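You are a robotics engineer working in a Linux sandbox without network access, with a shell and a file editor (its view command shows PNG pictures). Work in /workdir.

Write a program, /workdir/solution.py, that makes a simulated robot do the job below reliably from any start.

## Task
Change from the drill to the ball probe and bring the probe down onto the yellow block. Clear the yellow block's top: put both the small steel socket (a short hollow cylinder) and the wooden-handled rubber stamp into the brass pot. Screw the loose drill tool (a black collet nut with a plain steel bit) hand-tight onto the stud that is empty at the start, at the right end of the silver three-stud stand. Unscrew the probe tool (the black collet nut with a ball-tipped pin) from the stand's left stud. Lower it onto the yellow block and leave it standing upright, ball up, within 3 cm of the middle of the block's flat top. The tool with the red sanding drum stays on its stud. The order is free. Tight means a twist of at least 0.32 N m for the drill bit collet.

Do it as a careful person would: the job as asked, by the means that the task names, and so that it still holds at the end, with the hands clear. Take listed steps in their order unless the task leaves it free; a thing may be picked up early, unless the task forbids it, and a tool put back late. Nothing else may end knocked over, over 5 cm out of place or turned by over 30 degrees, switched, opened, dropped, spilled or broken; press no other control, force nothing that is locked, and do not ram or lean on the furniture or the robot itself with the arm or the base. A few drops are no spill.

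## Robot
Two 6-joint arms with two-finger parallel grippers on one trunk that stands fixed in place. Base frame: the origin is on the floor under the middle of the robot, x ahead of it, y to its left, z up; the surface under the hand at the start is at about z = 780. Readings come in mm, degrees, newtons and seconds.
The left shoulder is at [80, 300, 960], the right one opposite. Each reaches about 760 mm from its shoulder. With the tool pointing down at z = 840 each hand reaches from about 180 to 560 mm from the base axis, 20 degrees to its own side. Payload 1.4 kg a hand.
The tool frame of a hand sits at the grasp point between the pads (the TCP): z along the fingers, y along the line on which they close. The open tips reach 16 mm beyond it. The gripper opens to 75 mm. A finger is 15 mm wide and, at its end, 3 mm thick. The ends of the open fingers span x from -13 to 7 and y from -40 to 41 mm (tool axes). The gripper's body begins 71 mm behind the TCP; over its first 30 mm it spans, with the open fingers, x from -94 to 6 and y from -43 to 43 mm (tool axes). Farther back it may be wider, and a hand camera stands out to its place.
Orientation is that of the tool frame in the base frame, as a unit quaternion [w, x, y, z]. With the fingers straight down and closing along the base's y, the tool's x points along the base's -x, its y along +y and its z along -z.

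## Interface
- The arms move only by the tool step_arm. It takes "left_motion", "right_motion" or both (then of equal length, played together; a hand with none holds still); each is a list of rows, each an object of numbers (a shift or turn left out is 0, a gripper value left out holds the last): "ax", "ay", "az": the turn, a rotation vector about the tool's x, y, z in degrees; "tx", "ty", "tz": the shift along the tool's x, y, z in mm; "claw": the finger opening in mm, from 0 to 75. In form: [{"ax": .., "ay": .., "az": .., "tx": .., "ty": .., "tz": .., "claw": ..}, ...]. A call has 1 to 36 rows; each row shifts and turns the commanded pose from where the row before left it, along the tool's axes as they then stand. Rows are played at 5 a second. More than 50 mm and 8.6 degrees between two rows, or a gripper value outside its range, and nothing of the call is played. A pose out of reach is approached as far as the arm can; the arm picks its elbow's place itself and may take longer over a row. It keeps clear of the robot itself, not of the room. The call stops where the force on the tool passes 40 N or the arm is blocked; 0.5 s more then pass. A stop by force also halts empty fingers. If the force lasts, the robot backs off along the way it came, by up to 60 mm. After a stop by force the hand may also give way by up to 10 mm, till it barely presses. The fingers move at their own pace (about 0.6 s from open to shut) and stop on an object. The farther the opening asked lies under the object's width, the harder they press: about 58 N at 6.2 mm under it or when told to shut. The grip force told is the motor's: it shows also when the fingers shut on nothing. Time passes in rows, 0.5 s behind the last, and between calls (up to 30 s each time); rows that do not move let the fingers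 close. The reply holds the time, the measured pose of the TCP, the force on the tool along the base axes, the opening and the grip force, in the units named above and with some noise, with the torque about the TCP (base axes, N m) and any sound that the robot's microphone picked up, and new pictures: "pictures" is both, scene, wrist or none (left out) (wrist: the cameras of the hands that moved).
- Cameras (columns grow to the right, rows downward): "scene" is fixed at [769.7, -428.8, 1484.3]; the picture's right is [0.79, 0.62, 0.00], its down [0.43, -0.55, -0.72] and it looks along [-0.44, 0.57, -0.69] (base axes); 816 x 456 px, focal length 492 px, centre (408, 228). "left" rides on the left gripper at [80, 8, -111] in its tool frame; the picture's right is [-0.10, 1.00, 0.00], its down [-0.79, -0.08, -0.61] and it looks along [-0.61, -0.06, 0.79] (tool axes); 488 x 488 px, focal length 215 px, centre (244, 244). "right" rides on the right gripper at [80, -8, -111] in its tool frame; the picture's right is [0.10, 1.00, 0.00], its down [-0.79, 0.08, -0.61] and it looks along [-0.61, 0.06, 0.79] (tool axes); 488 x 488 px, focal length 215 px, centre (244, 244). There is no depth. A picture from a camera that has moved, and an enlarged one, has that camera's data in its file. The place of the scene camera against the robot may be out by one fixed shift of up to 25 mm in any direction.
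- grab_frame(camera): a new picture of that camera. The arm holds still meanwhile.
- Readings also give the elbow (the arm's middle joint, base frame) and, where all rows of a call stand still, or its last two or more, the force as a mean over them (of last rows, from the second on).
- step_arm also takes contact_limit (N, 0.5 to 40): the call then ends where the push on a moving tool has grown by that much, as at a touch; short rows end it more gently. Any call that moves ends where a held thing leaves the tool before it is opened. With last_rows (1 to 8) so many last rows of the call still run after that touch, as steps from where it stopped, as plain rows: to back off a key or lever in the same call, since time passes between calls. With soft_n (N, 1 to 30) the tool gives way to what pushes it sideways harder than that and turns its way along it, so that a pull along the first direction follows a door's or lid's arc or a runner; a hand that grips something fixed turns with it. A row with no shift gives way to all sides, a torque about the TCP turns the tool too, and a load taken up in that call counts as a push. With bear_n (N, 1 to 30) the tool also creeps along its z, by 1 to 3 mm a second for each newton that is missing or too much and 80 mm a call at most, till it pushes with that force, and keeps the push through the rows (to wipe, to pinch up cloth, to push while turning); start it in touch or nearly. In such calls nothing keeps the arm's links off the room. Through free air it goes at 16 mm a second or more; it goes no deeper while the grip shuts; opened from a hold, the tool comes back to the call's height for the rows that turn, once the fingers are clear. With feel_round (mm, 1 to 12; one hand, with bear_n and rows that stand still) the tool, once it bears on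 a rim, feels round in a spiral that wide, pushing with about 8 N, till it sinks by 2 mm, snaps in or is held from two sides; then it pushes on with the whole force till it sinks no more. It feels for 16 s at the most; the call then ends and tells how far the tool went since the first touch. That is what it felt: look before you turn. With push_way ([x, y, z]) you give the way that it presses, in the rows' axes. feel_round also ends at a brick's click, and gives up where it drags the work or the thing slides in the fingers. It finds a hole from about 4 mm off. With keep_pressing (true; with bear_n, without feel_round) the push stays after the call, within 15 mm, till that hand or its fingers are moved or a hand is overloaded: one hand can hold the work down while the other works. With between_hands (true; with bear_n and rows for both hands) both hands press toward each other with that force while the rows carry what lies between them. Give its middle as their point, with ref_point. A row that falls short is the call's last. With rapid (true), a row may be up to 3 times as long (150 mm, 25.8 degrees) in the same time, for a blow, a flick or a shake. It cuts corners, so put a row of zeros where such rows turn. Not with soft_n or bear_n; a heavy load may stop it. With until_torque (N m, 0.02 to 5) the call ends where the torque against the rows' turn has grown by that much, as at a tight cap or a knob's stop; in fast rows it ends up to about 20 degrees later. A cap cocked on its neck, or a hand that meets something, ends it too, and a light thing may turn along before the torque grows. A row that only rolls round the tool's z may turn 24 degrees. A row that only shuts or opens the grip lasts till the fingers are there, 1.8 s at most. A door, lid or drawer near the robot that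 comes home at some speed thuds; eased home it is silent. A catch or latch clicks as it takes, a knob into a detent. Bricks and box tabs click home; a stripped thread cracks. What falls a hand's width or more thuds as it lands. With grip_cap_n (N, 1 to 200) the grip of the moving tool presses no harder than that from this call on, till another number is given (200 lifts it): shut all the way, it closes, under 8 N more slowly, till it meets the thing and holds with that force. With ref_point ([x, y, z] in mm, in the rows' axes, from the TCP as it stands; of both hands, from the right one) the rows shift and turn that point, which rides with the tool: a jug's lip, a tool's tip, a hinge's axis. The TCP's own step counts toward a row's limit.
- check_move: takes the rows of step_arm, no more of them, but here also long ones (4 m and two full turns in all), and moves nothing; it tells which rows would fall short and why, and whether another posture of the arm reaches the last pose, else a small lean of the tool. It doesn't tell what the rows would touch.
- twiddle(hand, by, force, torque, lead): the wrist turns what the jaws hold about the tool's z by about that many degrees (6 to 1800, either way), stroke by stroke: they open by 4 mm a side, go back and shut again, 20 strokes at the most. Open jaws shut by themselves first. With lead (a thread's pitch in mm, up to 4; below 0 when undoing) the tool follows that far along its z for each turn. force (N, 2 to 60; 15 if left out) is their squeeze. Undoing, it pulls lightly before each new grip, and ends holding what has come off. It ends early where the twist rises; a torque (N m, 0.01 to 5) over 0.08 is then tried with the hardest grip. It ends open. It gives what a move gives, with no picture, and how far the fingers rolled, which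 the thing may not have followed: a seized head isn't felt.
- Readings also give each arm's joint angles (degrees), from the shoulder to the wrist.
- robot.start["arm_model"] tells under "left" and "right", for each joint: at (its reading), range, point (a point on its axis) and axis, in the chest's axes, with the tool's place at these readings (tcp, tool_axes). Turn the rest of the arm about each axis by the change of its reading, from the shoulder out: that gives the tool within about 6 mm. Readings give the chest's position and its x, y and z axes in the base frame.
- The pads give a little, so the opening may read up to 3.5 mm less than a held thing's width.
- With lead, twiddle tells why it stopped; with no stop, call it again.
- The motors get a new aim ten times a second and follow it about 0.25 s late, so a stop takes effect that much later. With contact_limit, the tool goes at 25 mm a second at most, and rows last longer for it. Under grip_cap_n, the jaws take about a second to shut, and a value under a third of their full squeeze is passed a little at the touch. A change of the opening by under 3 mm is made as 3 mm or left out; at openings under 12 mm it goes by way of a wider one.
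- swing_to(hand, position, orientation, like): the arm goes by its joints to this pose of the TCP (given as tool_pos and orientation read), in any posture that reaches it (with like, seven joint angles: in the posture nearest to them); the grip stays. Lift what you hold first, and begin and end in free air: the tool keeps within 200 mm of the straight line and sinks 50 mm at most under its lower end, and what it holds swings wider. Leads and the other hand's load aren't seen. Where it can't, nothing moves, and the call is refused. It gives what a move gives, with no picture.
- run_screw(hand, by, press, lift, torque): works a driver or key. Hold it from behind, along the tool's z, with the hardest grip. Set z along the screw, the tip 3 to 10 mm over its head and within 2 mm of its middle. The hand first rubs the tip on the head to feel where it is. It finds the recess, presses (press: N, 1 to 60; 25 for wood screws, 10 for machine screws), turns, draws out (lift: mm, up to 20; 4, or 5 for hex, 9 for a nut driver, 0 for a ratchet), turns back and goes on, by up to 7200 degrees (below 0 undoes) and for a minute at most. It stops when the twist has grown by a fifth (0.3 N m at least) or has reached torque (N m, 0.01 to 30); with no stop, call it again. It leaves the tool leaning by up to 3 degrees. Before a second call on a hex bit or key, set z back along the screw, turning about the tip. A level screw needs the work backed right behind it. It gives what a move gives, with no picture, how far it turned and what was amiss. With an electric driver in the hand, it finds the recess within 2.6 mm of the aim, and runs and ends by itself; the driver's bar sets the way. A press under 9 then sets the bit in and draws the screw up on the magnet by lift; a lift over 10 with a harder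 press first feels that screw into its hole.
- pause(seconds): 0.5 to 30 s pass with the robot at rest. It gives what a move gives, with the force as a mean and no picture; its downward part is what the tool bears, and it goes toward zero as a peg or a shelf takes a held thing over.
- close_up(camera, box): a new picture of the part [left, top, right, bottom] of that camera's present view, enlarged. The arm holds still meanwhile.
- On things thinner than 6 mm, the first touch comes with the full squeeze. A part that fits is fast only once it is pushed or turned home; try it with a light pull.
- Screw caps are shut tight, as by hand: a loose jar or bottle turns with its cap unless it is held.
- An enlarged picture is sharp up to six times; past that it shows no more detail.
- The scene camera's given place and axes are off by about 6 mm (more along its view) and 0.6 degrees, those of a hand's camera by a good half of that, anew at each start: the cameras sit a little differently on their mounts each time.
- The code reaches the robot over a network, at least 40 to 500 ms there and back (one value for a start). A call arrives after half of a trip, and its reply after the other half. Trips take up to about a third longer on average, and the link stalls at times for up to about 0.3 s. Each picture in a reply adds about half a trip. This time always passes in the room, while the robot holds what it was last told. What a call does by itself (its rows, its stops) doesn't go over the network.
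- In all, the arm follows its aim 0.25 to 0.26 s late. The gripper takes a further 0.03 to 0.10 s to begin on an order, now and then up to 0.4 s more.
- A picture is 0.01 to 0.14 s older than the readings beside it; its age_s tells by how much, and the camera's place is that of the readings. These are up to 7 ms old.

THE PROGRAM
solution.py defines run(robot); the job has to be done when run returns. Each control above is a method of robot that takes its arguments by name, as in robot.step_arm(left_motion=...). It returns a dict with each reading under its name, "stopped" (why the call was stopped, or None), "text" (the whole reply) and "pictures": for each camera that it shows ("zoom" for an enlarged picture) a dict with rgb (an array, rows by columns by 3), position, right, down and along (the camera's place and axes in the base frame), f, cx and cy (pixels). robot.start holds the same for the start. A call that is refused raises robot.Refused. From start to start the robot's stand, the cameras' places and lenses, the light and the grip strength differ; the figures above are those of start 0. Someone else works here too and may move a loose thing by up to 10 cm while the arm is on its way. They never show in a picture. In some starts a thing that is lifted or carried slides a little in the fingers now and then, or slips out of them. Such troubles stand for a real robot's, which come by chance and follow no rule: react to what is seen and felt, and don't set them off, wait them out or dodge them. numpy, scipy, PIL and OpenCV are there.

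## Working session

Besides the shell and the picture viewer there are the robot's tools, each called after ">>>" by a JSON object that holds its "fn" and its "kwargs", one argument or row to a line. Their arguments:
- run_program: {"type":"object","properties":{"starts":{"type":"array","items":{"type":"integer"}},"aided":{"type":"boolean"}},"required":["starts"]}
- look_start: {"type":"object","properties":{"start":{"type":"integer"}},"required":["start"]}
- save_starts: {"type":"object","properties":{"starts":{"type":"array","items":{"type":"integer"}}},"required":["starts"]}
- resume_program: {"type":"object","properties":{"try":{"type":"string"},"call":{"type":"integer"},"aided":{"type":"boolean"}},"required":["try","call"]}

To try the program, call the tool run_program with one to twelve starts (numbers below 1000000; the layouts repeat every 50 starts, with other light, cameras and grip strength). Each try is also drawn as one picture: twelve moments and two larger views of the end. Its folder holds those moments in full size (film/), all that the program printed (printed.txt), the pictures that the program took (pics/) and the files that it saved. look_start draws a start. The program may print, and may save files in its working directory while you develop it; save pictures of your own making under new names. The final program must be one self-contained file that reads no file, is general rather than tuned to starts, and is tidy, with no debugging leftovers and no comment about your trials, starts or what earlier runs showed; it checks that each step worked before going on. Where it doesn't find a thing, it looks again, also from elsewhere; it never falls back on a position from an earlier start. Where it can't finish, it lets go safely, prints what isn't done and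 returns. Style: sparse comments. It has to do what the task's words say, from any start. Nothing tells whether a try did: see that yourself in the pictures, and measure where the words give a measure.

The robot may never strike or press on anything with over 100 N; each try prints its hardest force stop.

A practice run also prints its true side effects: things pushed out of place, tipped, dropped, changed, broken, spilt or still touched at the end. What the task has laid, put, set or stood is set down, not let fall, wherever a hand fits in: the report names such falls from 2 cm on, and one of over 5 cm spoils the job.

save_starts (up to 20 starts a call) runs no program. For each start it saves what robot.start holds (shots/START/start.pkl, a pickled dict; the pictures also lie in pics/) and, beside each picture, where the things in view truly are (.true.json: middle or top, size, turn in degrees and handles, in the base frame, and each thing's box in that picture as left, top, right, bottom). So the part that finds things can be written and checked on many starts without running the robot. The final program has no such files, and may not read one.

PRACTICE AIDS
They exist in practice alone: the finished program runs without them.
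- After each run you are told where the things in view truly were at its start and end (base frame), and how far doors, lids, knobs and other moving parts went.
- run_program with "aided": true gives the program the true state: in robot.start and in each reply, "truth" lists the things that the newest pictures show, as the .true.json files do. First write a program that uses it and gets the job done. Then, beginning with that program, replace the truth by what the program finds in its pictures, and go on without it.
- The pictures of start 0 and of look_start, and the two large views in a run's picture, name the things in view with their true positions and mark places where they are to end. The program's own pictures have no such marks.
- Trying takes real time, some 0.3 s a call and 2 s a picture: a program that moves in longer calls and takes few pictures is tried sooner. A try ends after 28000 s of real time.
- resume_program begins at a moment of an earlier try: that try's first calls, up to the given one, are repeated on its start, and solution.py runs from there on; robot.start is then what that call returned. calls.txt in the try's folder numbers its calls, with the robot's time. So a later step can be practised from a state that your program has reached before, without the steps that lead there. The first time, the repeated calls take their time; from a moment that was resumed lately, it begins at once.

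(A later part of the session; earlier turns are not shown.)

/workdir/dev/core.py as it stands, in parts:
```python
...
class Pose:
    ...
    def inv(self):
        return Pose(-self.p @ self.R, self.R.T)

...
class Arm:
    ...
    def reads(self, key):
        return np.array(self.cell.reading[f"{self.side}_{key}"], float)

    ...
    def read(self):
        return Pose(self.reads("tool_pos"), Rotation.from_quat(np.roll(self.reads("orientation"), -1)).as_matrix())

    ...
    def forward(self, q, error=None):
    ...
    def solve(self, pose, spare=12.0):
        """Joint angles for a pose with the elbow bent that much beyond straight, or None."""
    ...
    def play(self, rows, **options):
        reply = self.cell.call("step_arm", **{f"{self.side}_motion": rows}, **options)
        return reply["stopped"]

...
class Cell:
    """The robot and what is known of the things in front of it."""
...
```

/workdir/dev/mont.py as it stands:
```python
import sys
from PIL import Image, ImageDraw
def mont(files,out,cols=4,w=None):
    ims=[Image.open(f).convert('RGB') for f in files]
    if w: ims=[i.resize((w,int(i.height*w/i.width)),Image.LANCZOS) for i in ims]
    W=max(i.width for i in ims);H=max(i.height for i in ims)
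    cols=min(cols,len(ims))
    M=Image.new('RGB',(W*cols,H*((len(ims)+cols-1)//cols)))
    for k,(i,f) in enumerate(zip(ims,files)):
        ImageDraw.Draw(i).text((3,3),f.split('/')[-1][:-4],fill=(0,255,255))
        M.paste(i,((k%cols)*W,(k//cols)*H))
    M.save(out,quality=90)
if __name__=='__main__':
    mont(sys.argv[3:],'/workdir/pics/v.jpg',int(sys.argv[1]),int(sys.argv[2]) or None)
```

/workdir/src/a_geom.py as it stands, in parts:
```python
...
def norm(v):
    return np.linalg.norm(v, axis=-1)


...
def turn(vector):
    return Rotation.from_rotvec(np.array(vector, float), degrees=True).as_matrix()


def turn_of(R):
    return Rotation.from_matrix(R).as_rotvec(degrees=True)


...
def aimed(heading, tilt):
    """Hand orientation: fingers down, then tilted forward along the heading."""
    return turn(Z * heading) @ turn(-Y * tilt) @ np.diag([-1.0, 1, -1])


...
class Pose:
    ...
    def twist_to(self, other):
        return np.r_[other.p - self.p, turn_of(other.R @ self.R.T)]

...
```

```bash
cd /workdir/runs; for r in 007_start0 007_start1; do grep -v '^#' $r/log.txt | cut -c1-260; done; grep '^#' 007_start0/log.txt | sed -n 1,22p | cut -c1-170; python3 ../dev/mont.py 4 0 007_start0/fit00[1236]*.jpg 007_start1/fit00[1346]*.jpg
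```

```text
   fingers [ 1.1 -5.5  8. ] 0.98
   detect[1] stand [385.6  78.2 769.1] [-2.4  3.5  1. ] share 0.84 1.6s
   detect[2] stand [411.   90.9 782.6] [ 0.6  0.3 -0.4] share 0.92 0.6s
   detect[3] stand [412.3  91.2 779.2] [0.2 0.2 0.7] share 0.91 0.5s
   fingers [ 0.9  1.6 -4.4] 0.95
   detect[4] stand [391.3  55.7 768.9] [-2.2  3.3  0.9] share 0.85 0.4s
   detect[5] stand [416.2  86.2 780.5] [0.5 0.4 0.8] share 0.90 0.6s
   detect[6] stand [415.5  83.5 776.8] [0.2 0.1 0.8] share 0.79 0.6s
stand [414.6  84.1 780. ] [0.  0.  0.4] true [400.0, 80.0, 853.0]
[ 0.3 -0.3 -0.  -2.1  2.7 -1.9  1.5 -3.   1.2] [ 0.6 -0.2 -0.2 -3.5  1.1  0.3 -1.5  3.   1.8]
  resid [ 0.4 -2.3 -6.2 -1.2 -0.3 -0.5]
  resid [ 0.4 -0.7  1.  -0.1  0.  -0.1]
  resid [ 0.2  1.2 -0.4  0.1  0.1  0.2]
  resid [-1.2 -0.7  0.8  0.3  0.   0.4]
  resid [0.8 1.  0.8 0.2 0.1 0.1]
  resid [ 0.4 -0.  -2.1  0.2  0.1 -0.1]
step (0, 0, 0) [ 1.3  1.  -0.6  0.2 -0.3 -0.1] [ 1.3  0.7 -0.8  0.1 -0.2 -0.1] [-1.4 -1.6 -1.4 -0.4  0.4 -0.1] [-0.2 -1.1 -0.9 -0.2  0.2 -0.2] [ 0.5 -0.7 -0.6 -0.1 -0.1  0.3] [-0.7 -0.1 -1.  -0.3  0.1  0. ]
step (1, 0, 0) [-0.3 -0.7  0.  -0.2  0.   0.1] [-1.1  0.7  0.4  0.   0.1  0.2] [-0.1 -0.2  0.5  0.1  0.1 -0.1] [-0.  -0.3  0.6  0.1  0.1 -0.1] [ 0.6 -0.1  0.7  0.2 -0.   0. ] [ 2.1  1.3  1.1  0.3 -0.6  0. ]
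step (0, 1, 0) [ 1.7 -0.6  0.7  0.2 -0.5 -0.1] [-1.1 -1.   0.  -0.3  0.1  0.1] [-0.6 -1.1 -0.1 -0.   0.2  0.1] [-0.7  0.8 -0.6  0.1  0.2 -0.1] [ 0.1 -0.  -0.5  0.1  0.2 -0.2] [ 1.8  1.8  0.2  0.3 -0.5  0. ]
step (-2, 0, 0) [-0.4 -2.5 -4.7 -0.6  0.7 -0. ] [-1.2 -1.5 -4.5 -0.4  0.6  0.2] [0.7 0.3 0.3 0.  0.1 0.1] [ 0.7  0.4  0.3  0.1 -0.   0.1] [ 0.6  0.6  1.5  0.2 -0.1  0.1] [ 0.7  1.6  1.5  0.  -0.5 -0.4]
step (0, 0, -2) [-0.1  0.5  0.7 -0.  -0.5 -0.1] [-0.7 -1.   0.5  0.   0.2 -0. ] [-1.   0.8  0.5  0.1 -0.   0.1] [-0.4 -0.2  0.5  0.1 -0.  -0.1] [-0.6  0.1  0.7  0.1 -0.  -0. ] [-0.2 -0.2  0.6  0.1 -0.  -0. ]
step (0, -1, 1) [-0.1  0.6 -0.3  0.1 -0.  -0. ] [ 0.   0.5 -0.3  0.1 -0.  -0. ] [-0.  -0.4 -0.1 -0.1 -0.1  0.3] [-0.1 -0.3 -0.2 -0.1 -0.1  0.3] [ 0.3  0.5  2.2 -0.2 -0.1  0.2] [ 0.8  1.6  1.5  0.3 -0.2  0. ]
   fingers [-0.4 -0.5 -0.8] 0.93
   detect[1] stand [501.7  91.7 775.1] [ 2.5  0.8 -2.5] share 0.63 1.6s
   detect[2] stand [508.2  75.5 780.3] [-0.3  0.2 -1.7] share 0.79 0.6s
   detect[3] stand [507.2  80.6 779. ] [ 0.6  0.2 -2.1] share 0.79 0.5s
   fingers [ 3.7  0.4 -6.3] 0.91
   detect[4] stand [506.7 111.2 795.4] [ 4.6 -2.6  0.1] share 0.82 0.4s
   detect[5] stand [503.   77.1 781.7] [ 0.7 -1.4 -1.2] share 0.91 0.5s
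   detect[6] stand [499.7  73.2 778.6] [ 0.1 -0.1 -1.5] share 0.91 0.5s
stand [499.   73.8 780. ] [ 0.   0.  -1.6] true [500.0, 80.0, 853.0]
[ 0.6 -0.8  0.  -1.2 -0.8  1.8 -4.4 -0.2 -0.4] [-0.4  0.6  0.4  3.4  2.1 -0.   4.4  0.2  3. ]
  resid [-0.5 -0.2  0.6  0.2 -0.  -0. ]
  resid [ 0.8 -1.   0.2 -0.2  0.2 -0.1]
  resid [-0.3  1.4 -0.3  0.2  0.4  0.3]
  resid [ 1.1  1.  -1.6  0.4 -0.6  0.4]
  resid [-0.5  0.2  1.1  0.3 -0.4  0. ]
  resid [-0.1 -0.5 -0.8  0.1 -0.  -0.1]
step (0, 0, 0) [-1.7  1.  -8.3 -0.2  0.7  0.1] [-1.3  0.5 -7.8 -0.2  0.7  0.1] [-0.5 -0.5 -0.1  0.4 -0.  -0. ] [-1.6 -0.5  1.3  0.1  0.2  0. ] [ 1.2  1.2  6.8  0.6 -0.6 -0.1] [ 1.1  0.9  5.   0.3 -0.5  0. ]
step (1, 0, 0) [-1.3 -0.1 -2.2 -0.5  0.2 -0.1] [ 0.5 -0.5 -1.7 -0.3  0.2 -0.2] [ 1.  -0.4 -2.4 -0.3  0.   0. ] [-1.4 -0.9 -7.  -0.6  0.4  0.1] [-1.3 -1.3 -2.9 -0.3  0.3  0.2] [ 1.2  0.5  3.3  0.6 -0.5  0.2]
step (0, 1, 0) [-0.1  0.   6.6  0.5 -0.5 -0. ] [ 0.3  0.8  5.2  0.3 -0.3  0. ] [ 2.2  1.9  3.5  0.5 -0.5  0.1] [-1.7 -0.4 -5.8 -0.3  0.5 -0.1] [-0.2 -0.8 -0.4 -0.2  0.4 -0.2] [ 0.6 -0.5  0.2 -0.1  0.1 -0.1]
step (-2, 0, 0) [-0.2 -1.  -8.4 -0.5  0.4 -0.1] [ 0.2 -0.9 -4.4 -0.1  0.3 -0.2] [-1.2 -1.1 -2.  -0.2  0.3  0.2] [-0.1 -0.   3.5  0.2 -0.3  0.1] [-0.1  0.3  3.7  0.3 -0.3  0.1] [ 0.8  0.3  3.7  0.1 -0.7 -0.3]
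step (0, 0, -2) [ 0.9  0.4  5.9  0.1 -0.4 -0.2] [ 1.4  1.2  0.7  0.3 -0.4  0.2] [-0.1 -0.7 -0.5 -0.1  0.1 -0. ] [-0.6  0.2 -0.6 -0.   0.1  0.1] [-0.3  0.4  0.6 -0.   0.   0.1] [ 0.1  0.   0.1 -0.   0.2 -0. ]
step (0, -1, 1) [ 0.5  0.6 -0.7 -0.1  0.  -0. ] [ 0.5  0.3 -1.1 -0.1  0.1 -0. ] [-1.4 -0.8 -6.6 -0.2  0.6 -0. ] [-1.8 -1.7 -4.6 -0.3  0.6 -0. ] [-1.3 -0.5 -3.2 -0.2  0.4 -0. ] [ 0.6  0.8  0.6  0.2 -0.1  0. ]
#1 close_up {'camera': 'left', 'box': [106, 116, 381, 391]}
#2 t=2.4 step_arm l n=3   p=[356.4, 300.2, 942.3] F=[4.3, -0.6, 0.1] M=[0.02, -0.04, 0.02] w=75.0 g=0.1
#3 t=5.5 step_arm l n=10   p=[427.3, 32.5, 1009.9] F=[-6.9, 5.0, -4.0] M=[-0.09, -0.02, -0.02] w=75.0 g=0.0
#4 grab_frame {'camera': 'left'}
#5 t=10.1 step_arm l n=5   p=[344.7, 102.4, 939.8] F=[5.9, -4.5, 3.0] M=[0.1, 0.09, 0.04] w=75.0 g=0.0
#6 close_up {'camera': 'left', 'box': [87, 0, 425, 338]}
#7 t=13.5 step_arm l n=4   p=[406.7, 128.7, 975.8] F=[-2.3, 1.1, -1.0] M=[-0.04, -0.01, -0.09] w=75.0 g=0.1
#8 grab_frame {'camera': 'left'}
#9 close_up {'camera': 'left', 'box': [117, 20, 396, 299]}
#10 t=18.7 step_arm l n=10   p=[286.4, 354.4, 973.1] F=[2.5, -0.6, 0.5] M=[0.03, -0.05, 0.04] w=75.0 g=0.1
#11 close_up {'camera': 'right', 'box': [106, 114, 380, 388]}
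#12 t=21.2 step_arm r n=3   p=[357.9, -300.6, 941.4] F=[3.9, 0.4, 0.2] M=[0.02, -0.06, 0.0] w=75.0 g=0.1
#13 t=24.8 step_arm r n=13   p=[347.5, 35.1, 1047.7] F=[-5.1, -7.2, -5.8] M=[0.1, -0.03, 0.01] w=75.0 g=0.1
#14 grab_frame {'camera': 'right'}
#15 t=28.1 step_arm r n=4   p=[360.7, 25.2, 946.5] F=[6.3, 7.6, 2.4] M=[-0.03, 0.0, -0.04] w=75.0 g=0.0
#16 close_up {'camera': 'right', 'box': [69, 0, 404, 335]}
#17 t=31.7 step_arm r n=4   p=[425.0, -6.6, 979.6] F=[-5.4, -3.0, -3.7] M=[0.07, -0.06, 0.06] w=75.0 g=0.3
#18 grab_frame {'camera': 'right'}
#19 close_up {'camera': 'right', 'box': [80, 16, 364, 301]}
#20 t=38.0 step_arm r n=15   p=[287.5, -372.4, 992.0] F=[4.6, -0.1, 2.9] M=[-0.02, -0.1, -0.08] w=75.0 g=0.0
#21 t=39.4 step_arm r n=2   p=[272.2, -360.1, 977.7] F=[2.8, -1.6, 1.9] M=[-0.08, 0.05, 0.0] w=75.0 g=0.1
#22 t=43.2 step_arm r n=14   p=[394.9, 0.9, 913.1] F=[-4.8, -5.6, -2.0] M=[-0.01, 0.04, 0.06] w=75.0 g=0.1
```

View /workdir/pics/v.jpg

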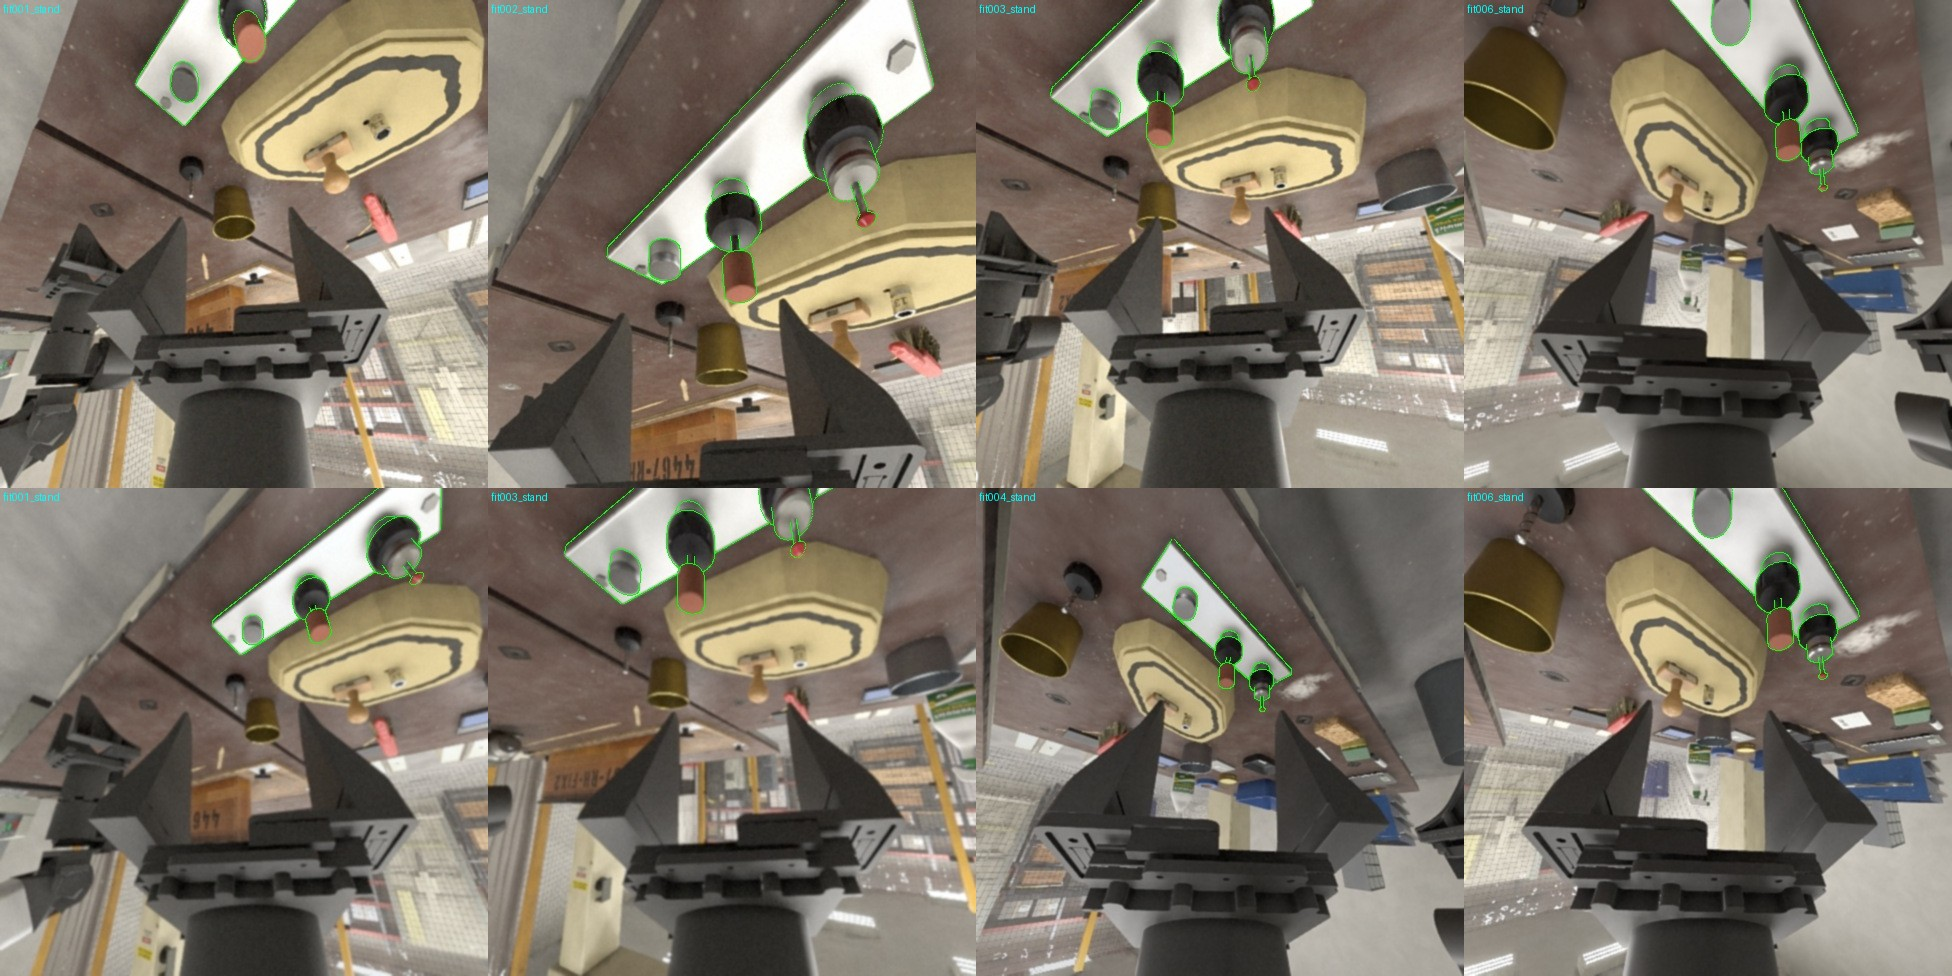

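```bash
cd /workdir; cat > solution.py <<'E'
import sys; sys.path.insert(0,'/workdir/dev')
from dbg import *
@wrap_run
def run(robot):
    c=Cell(robot); a=c.right; D=[]
    cmd=[a.pose]
    def go(q):
        g=a.forward(q)[0]; s=cmd[0].inv@g; n=int(max(norm(s.p)/30,norm(turn_of(s.R))/6))+1; part=turn(turn_of(s.R)/n)
        a.play([dict(zip(("tx","ty","tz","ax","ay","az"),np.r_[s.p/n@np.linalg.matrix_power(part,k),turn_of(part)].tolist())) for k in range(n)]); cmd[0]=g
        J=a.forward(a.joints)[1]; tau=J.T@np.r_[a.reads('contact_force')*57.3/1000,a.reads('moment')]
        qq=a.joints+np.linalg.lstsq(J*np.c_[[1,1,1,2,2,2]],a.forward(a.joints)[0].twist_to(a.read)*[1,1,1,2,2,2],rcond=None)[0]*0
        D.append((q.copy(),qq,tau,a.read.p,g.p))
    S=np.array(robot.truth['right collet stud']['centre'])
    go(a.solve(Pose((380,-250,980),aimed(10,20))))
    q=a.solve(Pose(S+[0,0,130],aimed(20,35))); go(q)
    for sg,n in ((1,12),(-1,20),(1,20)):
        for i in range(n): q=q+sg*np.array([.06,-.15,.15,.2,.2,.2]); go(q)
    rng=np.random.default_rng(0)
    for i in range(24): q=q+(-1)**i*rng.uniform(1.5,3,6)*[.5,-1,1,1,1,1]*.8; go(q)
    pickle.dump(D,open('D.pkl','wb'))
E
```

```text
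(no output)
```

>>> {"fn": "run_program", "kwargs": {
  "starts": [1],
  "aided": true
}}

```text
start 1: the program ran to its end; ended at 73 s after 78 calls; force stops 0; side effects: none; picture: runs/008_start1/film.png
truly, at the start (base frame, mm): socket middle [680.0, 144.0, 852.0], turned -90.0 degrees; brass oil pot middle [700.0, -120.0, 820.0], turned -90.0 degrees; rubber stamp middle [680.0, 78.0, 872.0], turned -90.0 degrees; right collet stud middle [500.0, -5.0, 809.0], turned -90.0 degrees; left collet stud middle [500.0, 165.0, 809.0], turned -90.0 degrees; ball probe collet middle [500.0, 165.0, 853.0], turned -90.0 degrees; yellow block top top [680.0, 110.0, 835.0], turned 0.0 degrees; sanding block middle [480.0, 480.0, 795.0], turned -80.0 degrees; sanding drum collet middle [500.0, 80.0, 853.0], turned -90.0 degrees; drill bit collet middle [590.0, -110.0, 817.0], turned -90.0 degrees; small yellow block middle [678.0, 110.0, 813.0], turned 0.0 degrees; sponge middle [480.0, 630.0, 796.0]; index card middle [610.0, 640.0, 781.0], turned -95.0 degrees
truly, at the end (base frame, mm): socket middle [680.0, 144.0, 852.0], turned -90.0 degrees; brass oil pot middle [700.0, -120.0, 820.0], turned -90.0 degrees; rubber stamp middle [680.0, 78.0, 872.0], turned -90.0 degrees; right collet stud middle [500.0, -5.0, 809.0], turned -90.0 degrees; left collet stud middle [500.0, 165.0, 809.0], turned -90.0 degrees; ball probe collet middle [500.0, 165.0, 853.0], turned -90.0 degrees; yellow block top top [680.0, 110.0, 835.0], turned 0.0 degrees; sanding drum collet middle [500.0, 80.0, 853.0], turned -90.0 degrees; drill bit collet middle [590.0, -110.0, 817.0], turned -90.0 degrees; sanding block middle [480.0, 480.0, 795.0], turned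 -80.0 degrees; small yellow block middle [678.0, 110.0, 813.0], turned 0.0 degrees; sponge middle [480.0, 630.0, 796.0]; index card middle [610.0, 640.0, 781.0], turned -95.0 degrees
```

```bash
cd /workdir; ls -la . src dev runs; wc -l src/*.py; cat src/a_geom.py
```

```text
.:
total 40
drwxr-xr-x  8 agent agent 4096 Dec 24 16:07 .
drwxr-xr-x 22 root  root  4096 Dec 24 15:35 ..
drwxr-xr-x  3 agent agent 4096 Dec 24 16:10 dev
drwxr-xr-x  2 agent agent 4096 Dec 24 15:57 pics
drwxr-xr-x 10 agent agent 4096 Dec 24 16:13 runs
drwxr-xr-x 42 agent agent 4096 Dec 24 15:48 shots
-rw-r--r--  1 agent agent 1145 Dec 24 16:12 solution.py
drwxr-xr-x  2 agent agent 4096 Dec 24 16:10 src
drwxr-xr-x  3 agent agent 4096 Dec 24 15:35 start0
-rw-r--r--  1 agent agent  834 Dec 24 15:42 summ.py

dev:
total 108
drwxr-xr-x 3 agent agent  4096 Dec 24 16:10 .
drwxr-xr-x 8 agent agent  4096 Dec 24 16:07 ..
drwxr-xr-x 2 agent agent  4096 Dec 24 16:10 __pycache__
-rwxr-xr-x 1 agent agent    63 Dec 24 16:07 build.sh
-rw-r--r-- 1 agent agent  1561 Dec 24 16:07 col.py
-rw-r--r-- 1 agent agent 35488 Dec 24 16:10 core.py
-rw-r--r-- 1 agent agent  2708 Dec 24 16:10 dbg.py
-rw-r--r-- 1 agent agent   803 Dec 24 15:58 err.py
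-rw-r--r-- 1 agent agent  1514 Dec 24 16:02 err2.py
-rw-r--r-- 1 agent agent  2097 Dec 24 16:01 fing.py
-rw-r--r-- 1 agent agent  2642 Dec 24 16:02 fing2.py
-rw-r--r-- 1 agent agent  4316 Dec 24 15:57 geo.py
-rw-r--r-- 1 agent agent  2527 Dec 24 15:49 kin.py
-rw-r--r-- 1 agent agent  2354 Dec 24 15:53 lib0.py
-rw-r--r-- 1 agent agent   368 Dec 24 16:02 line.npy
-rw-r--r-- 1 agent agent   669 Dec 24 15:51 mont.py
-rw-r--r-- 1 agent agent  5816 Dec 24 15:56 vis0.py

runs:
total 40
drwxr-xr-x 10 agent agent 4096 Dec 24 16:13 .
drwxr-xr-x  8 agent agent 4096 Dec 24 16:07 ..
drwxr-xr-x  3 agent agent 4096 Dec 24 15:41 002_start1
drwxr-xr-x  4 agent agent 4096 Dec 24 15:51 004_start0
drwxr-xr-x  4 agent agent 4096 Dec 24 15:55 005_start4
drwxr-xr-x  4 agent agent 4096 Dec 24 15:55 005_start9
drwxr-xr-x  4 agent agent 4096 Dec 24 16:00 006_start1
drwxr-xr-x  4 agent agent 4096 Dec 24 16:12 007_start0
drwxr-xr-x  4 agent agent 4096 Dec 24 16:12 007_start1
drwxr-xr-x  4 agent agent 4096 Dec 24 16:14 008_start1

src:
total 52
drwxr-xr-x 2 agent agent  4096 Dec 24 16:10 .
drwxr-xr-x 8 agent agent  4096 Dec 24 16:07 ..
-rw-r--r-- 1 agent agent 10589 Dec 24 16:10 a_geom.py
-rw-r--r-- 1 agent agent  9550 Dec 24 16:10 b_vision.py
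-rw-r--r-- 1 agent agent  9582 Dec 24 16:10 c_arm.py
-rw-r--r-- 1 agent agent  5767 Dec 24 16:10 d_cell.py
  261 src/a_geom.py
  190 src/b_vision.py
  215 src/c_arm.py
  111 src/d_cell.py
  777 total
"""Clears the yellow block into the brass pot, mounts the drill tool and stands the probe tool on the block.

Lengths are in mm and angles in degrees. Things are found by fitting their outlines to the pictures;
the stand serves as the target on which both arms are calibrated.
"""
import itertools

import cv2
import numpy as np
from scipy.optimize import least_squares
from scipy.spatial import ConvexHull
from scipy.spatial.transform import Rotation

TABLE = 780.0
STRAIGHT_ELBOW = 14.0
X, Y, Z = np.eye(3)


class Trouble(Exception):
    pass


# ---------------------------------------------------------------- geometry

def norm(v):
    return np.linalg.norm(v, axis=-1)


def unit(v):
    return v / np.maximum(norm(v), 1e-9)[..., None]


def turn(vector):
    return Rotation.from_rotvec(np.array(vector, float), degrees=True).as_matrix()


def turn_of(R):
    return Rotation.from_matrix(R).as_rotvec(degrees=True)


def angle(a, b):
    return np.degrees(np.arctan2(norm(np.cross(a, b)), a @ b))


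def swing(a, b):
    return turn(unit(np.cross(a, b)) * angle(a, b))


def wrap(degrees, period=360):
    return (degrees + period / 2) % period - period / 2


def bearing(v):
    return np.degrees(np.arctan2(v[1], v[0]))


def square(axes):
    u, _, vt = np.linalg.svd(np.array(axes, float).T)
    return u @ vt


def aimed(heading, tilt):
    """Hand orientation: fingers down, then tilted forward along the heading."""
    return turn(Z * heading) @ turn(-Y * tilt) @ np.diag([-1.0, 1, -1])


def grid(centre, reach, step):
    k = np.arange(-(reach // step), reach // step + 1) * step
    cells = np.array(list(itertools.product(k, k)), float)
    return cells[norm(cells) <= reach] + np.asarray(centre)[:2]


class Pose:
    def __init__(self, p=(0, 0, 0), R=np.eye(3)):
        self.p, self.R = np.array(p, float), R

    def __matmul__(self, other):
        if isinstance(other, Pose):
            return Pose(self.p + self.R @ other.p, self.R @ other.R)
        return np.asarray(other, float) @ self.R.T + self.p

    def __add__(self, shift):
        return Pose(self.p + shift, self.R)

    @property
    def inv(self):
        return Pose(-self.p @ self.R, self.R.T)

    @property
    def axis(self):
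        return self.R[:, 2]

    def moved(self, twist):
        return Pose(self.p + twist[:3], turn(twist[3:]) @ self.R)

    def twist_to(self, other):
        return np.r_[other.p - self.p, turn_of(other.R @ self.R.T)]

    def turned_about(self, point, vector):
        R = turn(vector)
        return Pose(point + R @ (self.p - point), R @ self.R)


def along(a, b, step):
    n = max(1, round(norm(b - a) / step))
    return a + np.outer((np.arange(n) + 0.5) / n, b - a), np.tile(unit(b - a), (n, 1))


def joined(pieces):
    return [np.concatenate(column) for column in zip(*pieces)]


class Lathe:
    """Solid of revolution from (radius, height) pairs; rings are further circles that show as edges."""

    def __init__(self, profile, rings=()):
        self.profile, self.rings = np.array(profile, float), rings
        self.radius, self.top = self.profile.max(0)
        self.bottom = self.profile[0, 1]

    @staticmethod
    def circle(r, z, step):
        a = np.linspace(0, 2 * np.pi, max(10, int(6.3 * r / step)), endpoint=False)
        return np.c_[r * np.cos(a), r * np.sin(a), 0 * a + z], np.c_[-np.sin(a), np.cos(a), 0 * a]

    def edges(self, eye, step):
        pieces = [self.circle(r, z, step) for r, z in self.rings]
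        away, azimuth = max(norm(eye[:2]), 1e-6), np.arctan2(eye[1], eye[0])
        rim = np.vstack([(0, self.bottom), self.profile, (0, self.top)])
        for before, (r, z), after in zip(rim, rim[1:], rim[2:]):
            (r0, z0), (r1, z1) = (r, z) - before, after - (r, z)
            if r > 0.5:
                P, T = self.circle(r, z, step)
                out, up = P[:, :2] @ eye[:2] / r - r, eye[2] - z
                seen = (z0 * out > r0 * up) ^ (z1 * out > r1 * up)
                pieces.append((P[seen], T[seen]))
            if z1 > 0 and abs(cos := (r + r1 * (eye[2] - z) / z1) / away) < 1:
                for a in azimuth + np.arccos(cos) * np.array([1, -1]):
                    radial = np.array([np.cos(a), np.sin(a), 0])
                    pieces.append(along(r * radial + z * Z, (r + r1) * radial + (z + z1) * Z, step))
        return joined(pieces)

    def hides(self, P, eye):
        way = unit(eye - P)
        middle = (self.top + self.bottom) / 2 * Z - P
        size = np.hypot(self.radius, (self.top - self.bottom) / 2)
        near = norm(np.cross(middle, way)) < size
        start = np.maximum((middle * way).sum(1) - size, 0.6)[near]
        ray = P[near, None] + way[near, None] * (start[:, None] + 2 * size * np.linspace(0, 1, 40) ** 1.5)[..., None]
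        heights = self.profile[:, 1] + 1e-6 * np.arange(len(self.profile))
        hidden = np.zeros(len(P), bool)
        hidden[near] = (norm(ray[..., :2]) < np.interp(ray[..., 2], heights, self.profile[:, 0], 0, 0) - 0.02).any(1)
        return hidden

    def distance(self, P):
        rz = np.c_[norm(P[:, :2]), P[:, 2]]
        rim = np.vstack([(0, self.bottom), self.profile, (0, self.top)])
        side, offset = np.diff(rim, axis=0), rz[:, None] - rim[:-1]
        t = np.clip((offset * side).sum(2) / np.maximum((side ** 2).sum(1), 1e-9), 0, 1)
        gap = norm(offset - t[..., None] * side).min(1)
        return np.where(rz[:, 0] < np.interp(rz[:, 1], *self.profile.T[::-1], 0, 0), -gap, gap)

    def skin(self, step):
        rim = np.vstack([(0, self.bottom), self.profile])
        rings = np.vstack([self.profile] + [along(a, b, step)[0] for a, b in zip(rim, rim[1:])])
        return np.vstack([self.circle(r, z, step)[0] for r, z in rings])


class Hull:
    """Convex solid."""

    def __init__(self, corners):
        self.corners = np.array(corners, float)
        hull = ConvexHull(self.corners)
        self.planes, self.faces = hull.equations, hull.simplices
        self.seams = [(*np.delete(hull.simplices[i], k), i, j)
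                      for i, others in enumerate(hull.neighbors) for k, j in enumerate(others) if j > i]

    def edges(self, eye, step):
        facing = self.planes @ np.r_[eye, 1] > 0
        ends = [self.corners[[a, b]] for a, b, i, j in self.seams if facing[i] != facing[j]]
        return joined(along(a, b, step) for a, b in ends if norm(b - a) > 4)

    def hides(self, P, eye):
        height = P @ self.planes[:, :3].T + self.planes[:, 3] + 0.05
        rate = (eye - P) @ self.planes[:, :3].T
        t = -height / np.where(abs(rate) < 1e-9, 1e-9, rate)
        return np.where(rate < 0, t, 0).max(1).clip(0) < np.where(rate >= 0, t, 1).min(1).clip(max=1)

    def distance(self, P):
        return (P @ self.planes[:, :3].T + self.planes[:, 3]).max(1)

    def skin(self, step):
        points = []
        for a, b, c in self.corners[self.faces]:
            n = int(max(norm(b - a), norm(c - a), norm(c - b)) / step) + 1
            points += [a + (i * (b - a) + j * (c - a)) / n for i in range(n + 1) for j in range(n + 1 - i)]
        points = np.vstack([self.corners, points])
        return points[np.unique((points / step).round(), axis=0, return_index=True)[1]]


def box(low, high, chamfer=0.0):
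    middle, half = np.add(high, low) / 2, np.subtract(high, low) / 2
    return Hull([middle + sign * (half - chamfer * (1 - keep))
                 for sign in np.array(list(itertools.product((-1, 1), repeat=3))) for keep in np.eye(3)])


class Thing:
    """Rigid set of shapes; spots are points that must show the given colour."""

    def __init__(self, name, parts, colour=None, spots=(), pose=None):
        self.name, self.pose, self.colour, self.spots = name, pose, colour, np.array(spots, float)
        self.parts = [part if isinstance(part, tuple) else (part, np.zeros(3)) for part in parts]
        self.skin = np.vstack([shape.skin(7) + at for shape, at in self.parts])
        self.centre = (self.skin.min(0) + self.skin.max(0)) / 2
        self.size = norm(self.skin - self.centre).max()

    def hides(self, P, eye, pose=None):
        back = (pose or self.pose).inv
        return np.any([shape.hides(back @ P - at, back @ eye - at) for shape, at in self.parts], axis=0)

    def distance(self, P):
        local = self.pose.inv @ P
        local = local[norm(local - self.centre) < self.size + 40]
        return min(shape.distance(local - at).min() for shape, at in self.parts) if len(local) else 40.0

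    def outline(self, pose, eye, step):
        local = pose.inv @ eye
        P, T = joined((P + at, T) for shape, at in self.parts for P, T in [shape.edges(local - at, step)])
        seen = ~self.hides(P, local, Pose())
        return pose @ P[seen], T[seen] @ pose.R.T


# ---------------------------------------------------------------- shapes of the parts and of the hand

NUT = [(18.1, 0), (20.8, 2), (20.8, 15.8), (16.9, 22)]
DRILL = Lathe(NUT + [(3, 22), (3, 72), (0, 74)])
PROBE = Lathe(NUT + [(13, 22), (13, 42), (11, 44), (2, 44), (2, 66), (4.8, 70), (3.5, 72.5), (0, 74.5)])
DRUM = Lathe(NUT + [(3, 22), (3, 45), (11, 45), (11, 73), (10, 74)])
STUD = Lathe([(14.75, 16), (14.75, 42)])
PLATE = box((-35, -135, 0), (35, 135, 16), 1.9)
STUD_PITCH, NUT_SEAT = 85.0, 36.0
POT = Lathe([(36.1, 0), (41.8, 80)], rings=[(41.8, 80), (40, 80)])
POT_WALL, POT_FLOOR = 2.0, 4.0
SOCKET = Lathe([(8.9, 0), (8.9, 28)], rings=[(8.7, 28), (6.8, 28)])
HANDLE = Lathe([(8.5, 16.5), (7.2, 37), (12.4, 49), (15.5, 58), (15.8, 64.5), (13.1, 70.5), (8, 75), (2.8, 77)])
STAMP_BASE = box((-15.3, -30.2, 0), (15.3, 30.2, 16.5), 1.5)

# Finger in the tool frame, y from its pad: the edges that the hand camera sees, and cuts (z, back x, thickness).
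FINGER_EDGE = np.array([(7, 21.8, -48), (6.6, 16.9, -35.2), (5.9, 7.4, -10.3), (5.9, 2.7, 15.5), (5.5, 1.6, 16.9),
                        (4.5, 0.4, 17.2), (-5, 0.2, 17.2), (-12.5, 0, 7.4), (-25.1, 0.6, -5.2), (-46.1, 2, -29.3)])
FINGER_CUTS = [(17, -5.5, 2.5), (-10, -30, 7.5), (-35, -54, 17), (-50, -90, 23), (-71, -94, 27)]
FINGER = [[Hull([(x, side * y, z) for z, back, thick in cuts for x, y in ((6, 0), (6, thick), (back, 0), (back, thick / 2))])
           for cuts in zip(FINGER_CUTS, FINGER_CUTS[1:])] for side in (1, -1)]
PALM = [box((-94, -43, -101), (7, 43, -61)), box((-76, -32, -190), (-12, 32, -101))]
BOOM = [box((-12, -14, -122), (70, 14, -106)), box((66, -24, -136), (102, 24, -98))]


def hand_parts(opening):
    fingers = [(piece, side * opening / 2 * Y) for side, pieces in zip((1, -1), FINGER) for piece in pieces]
    return fingers + [(piece, np.zeros(3)) for piece in PALM]
```

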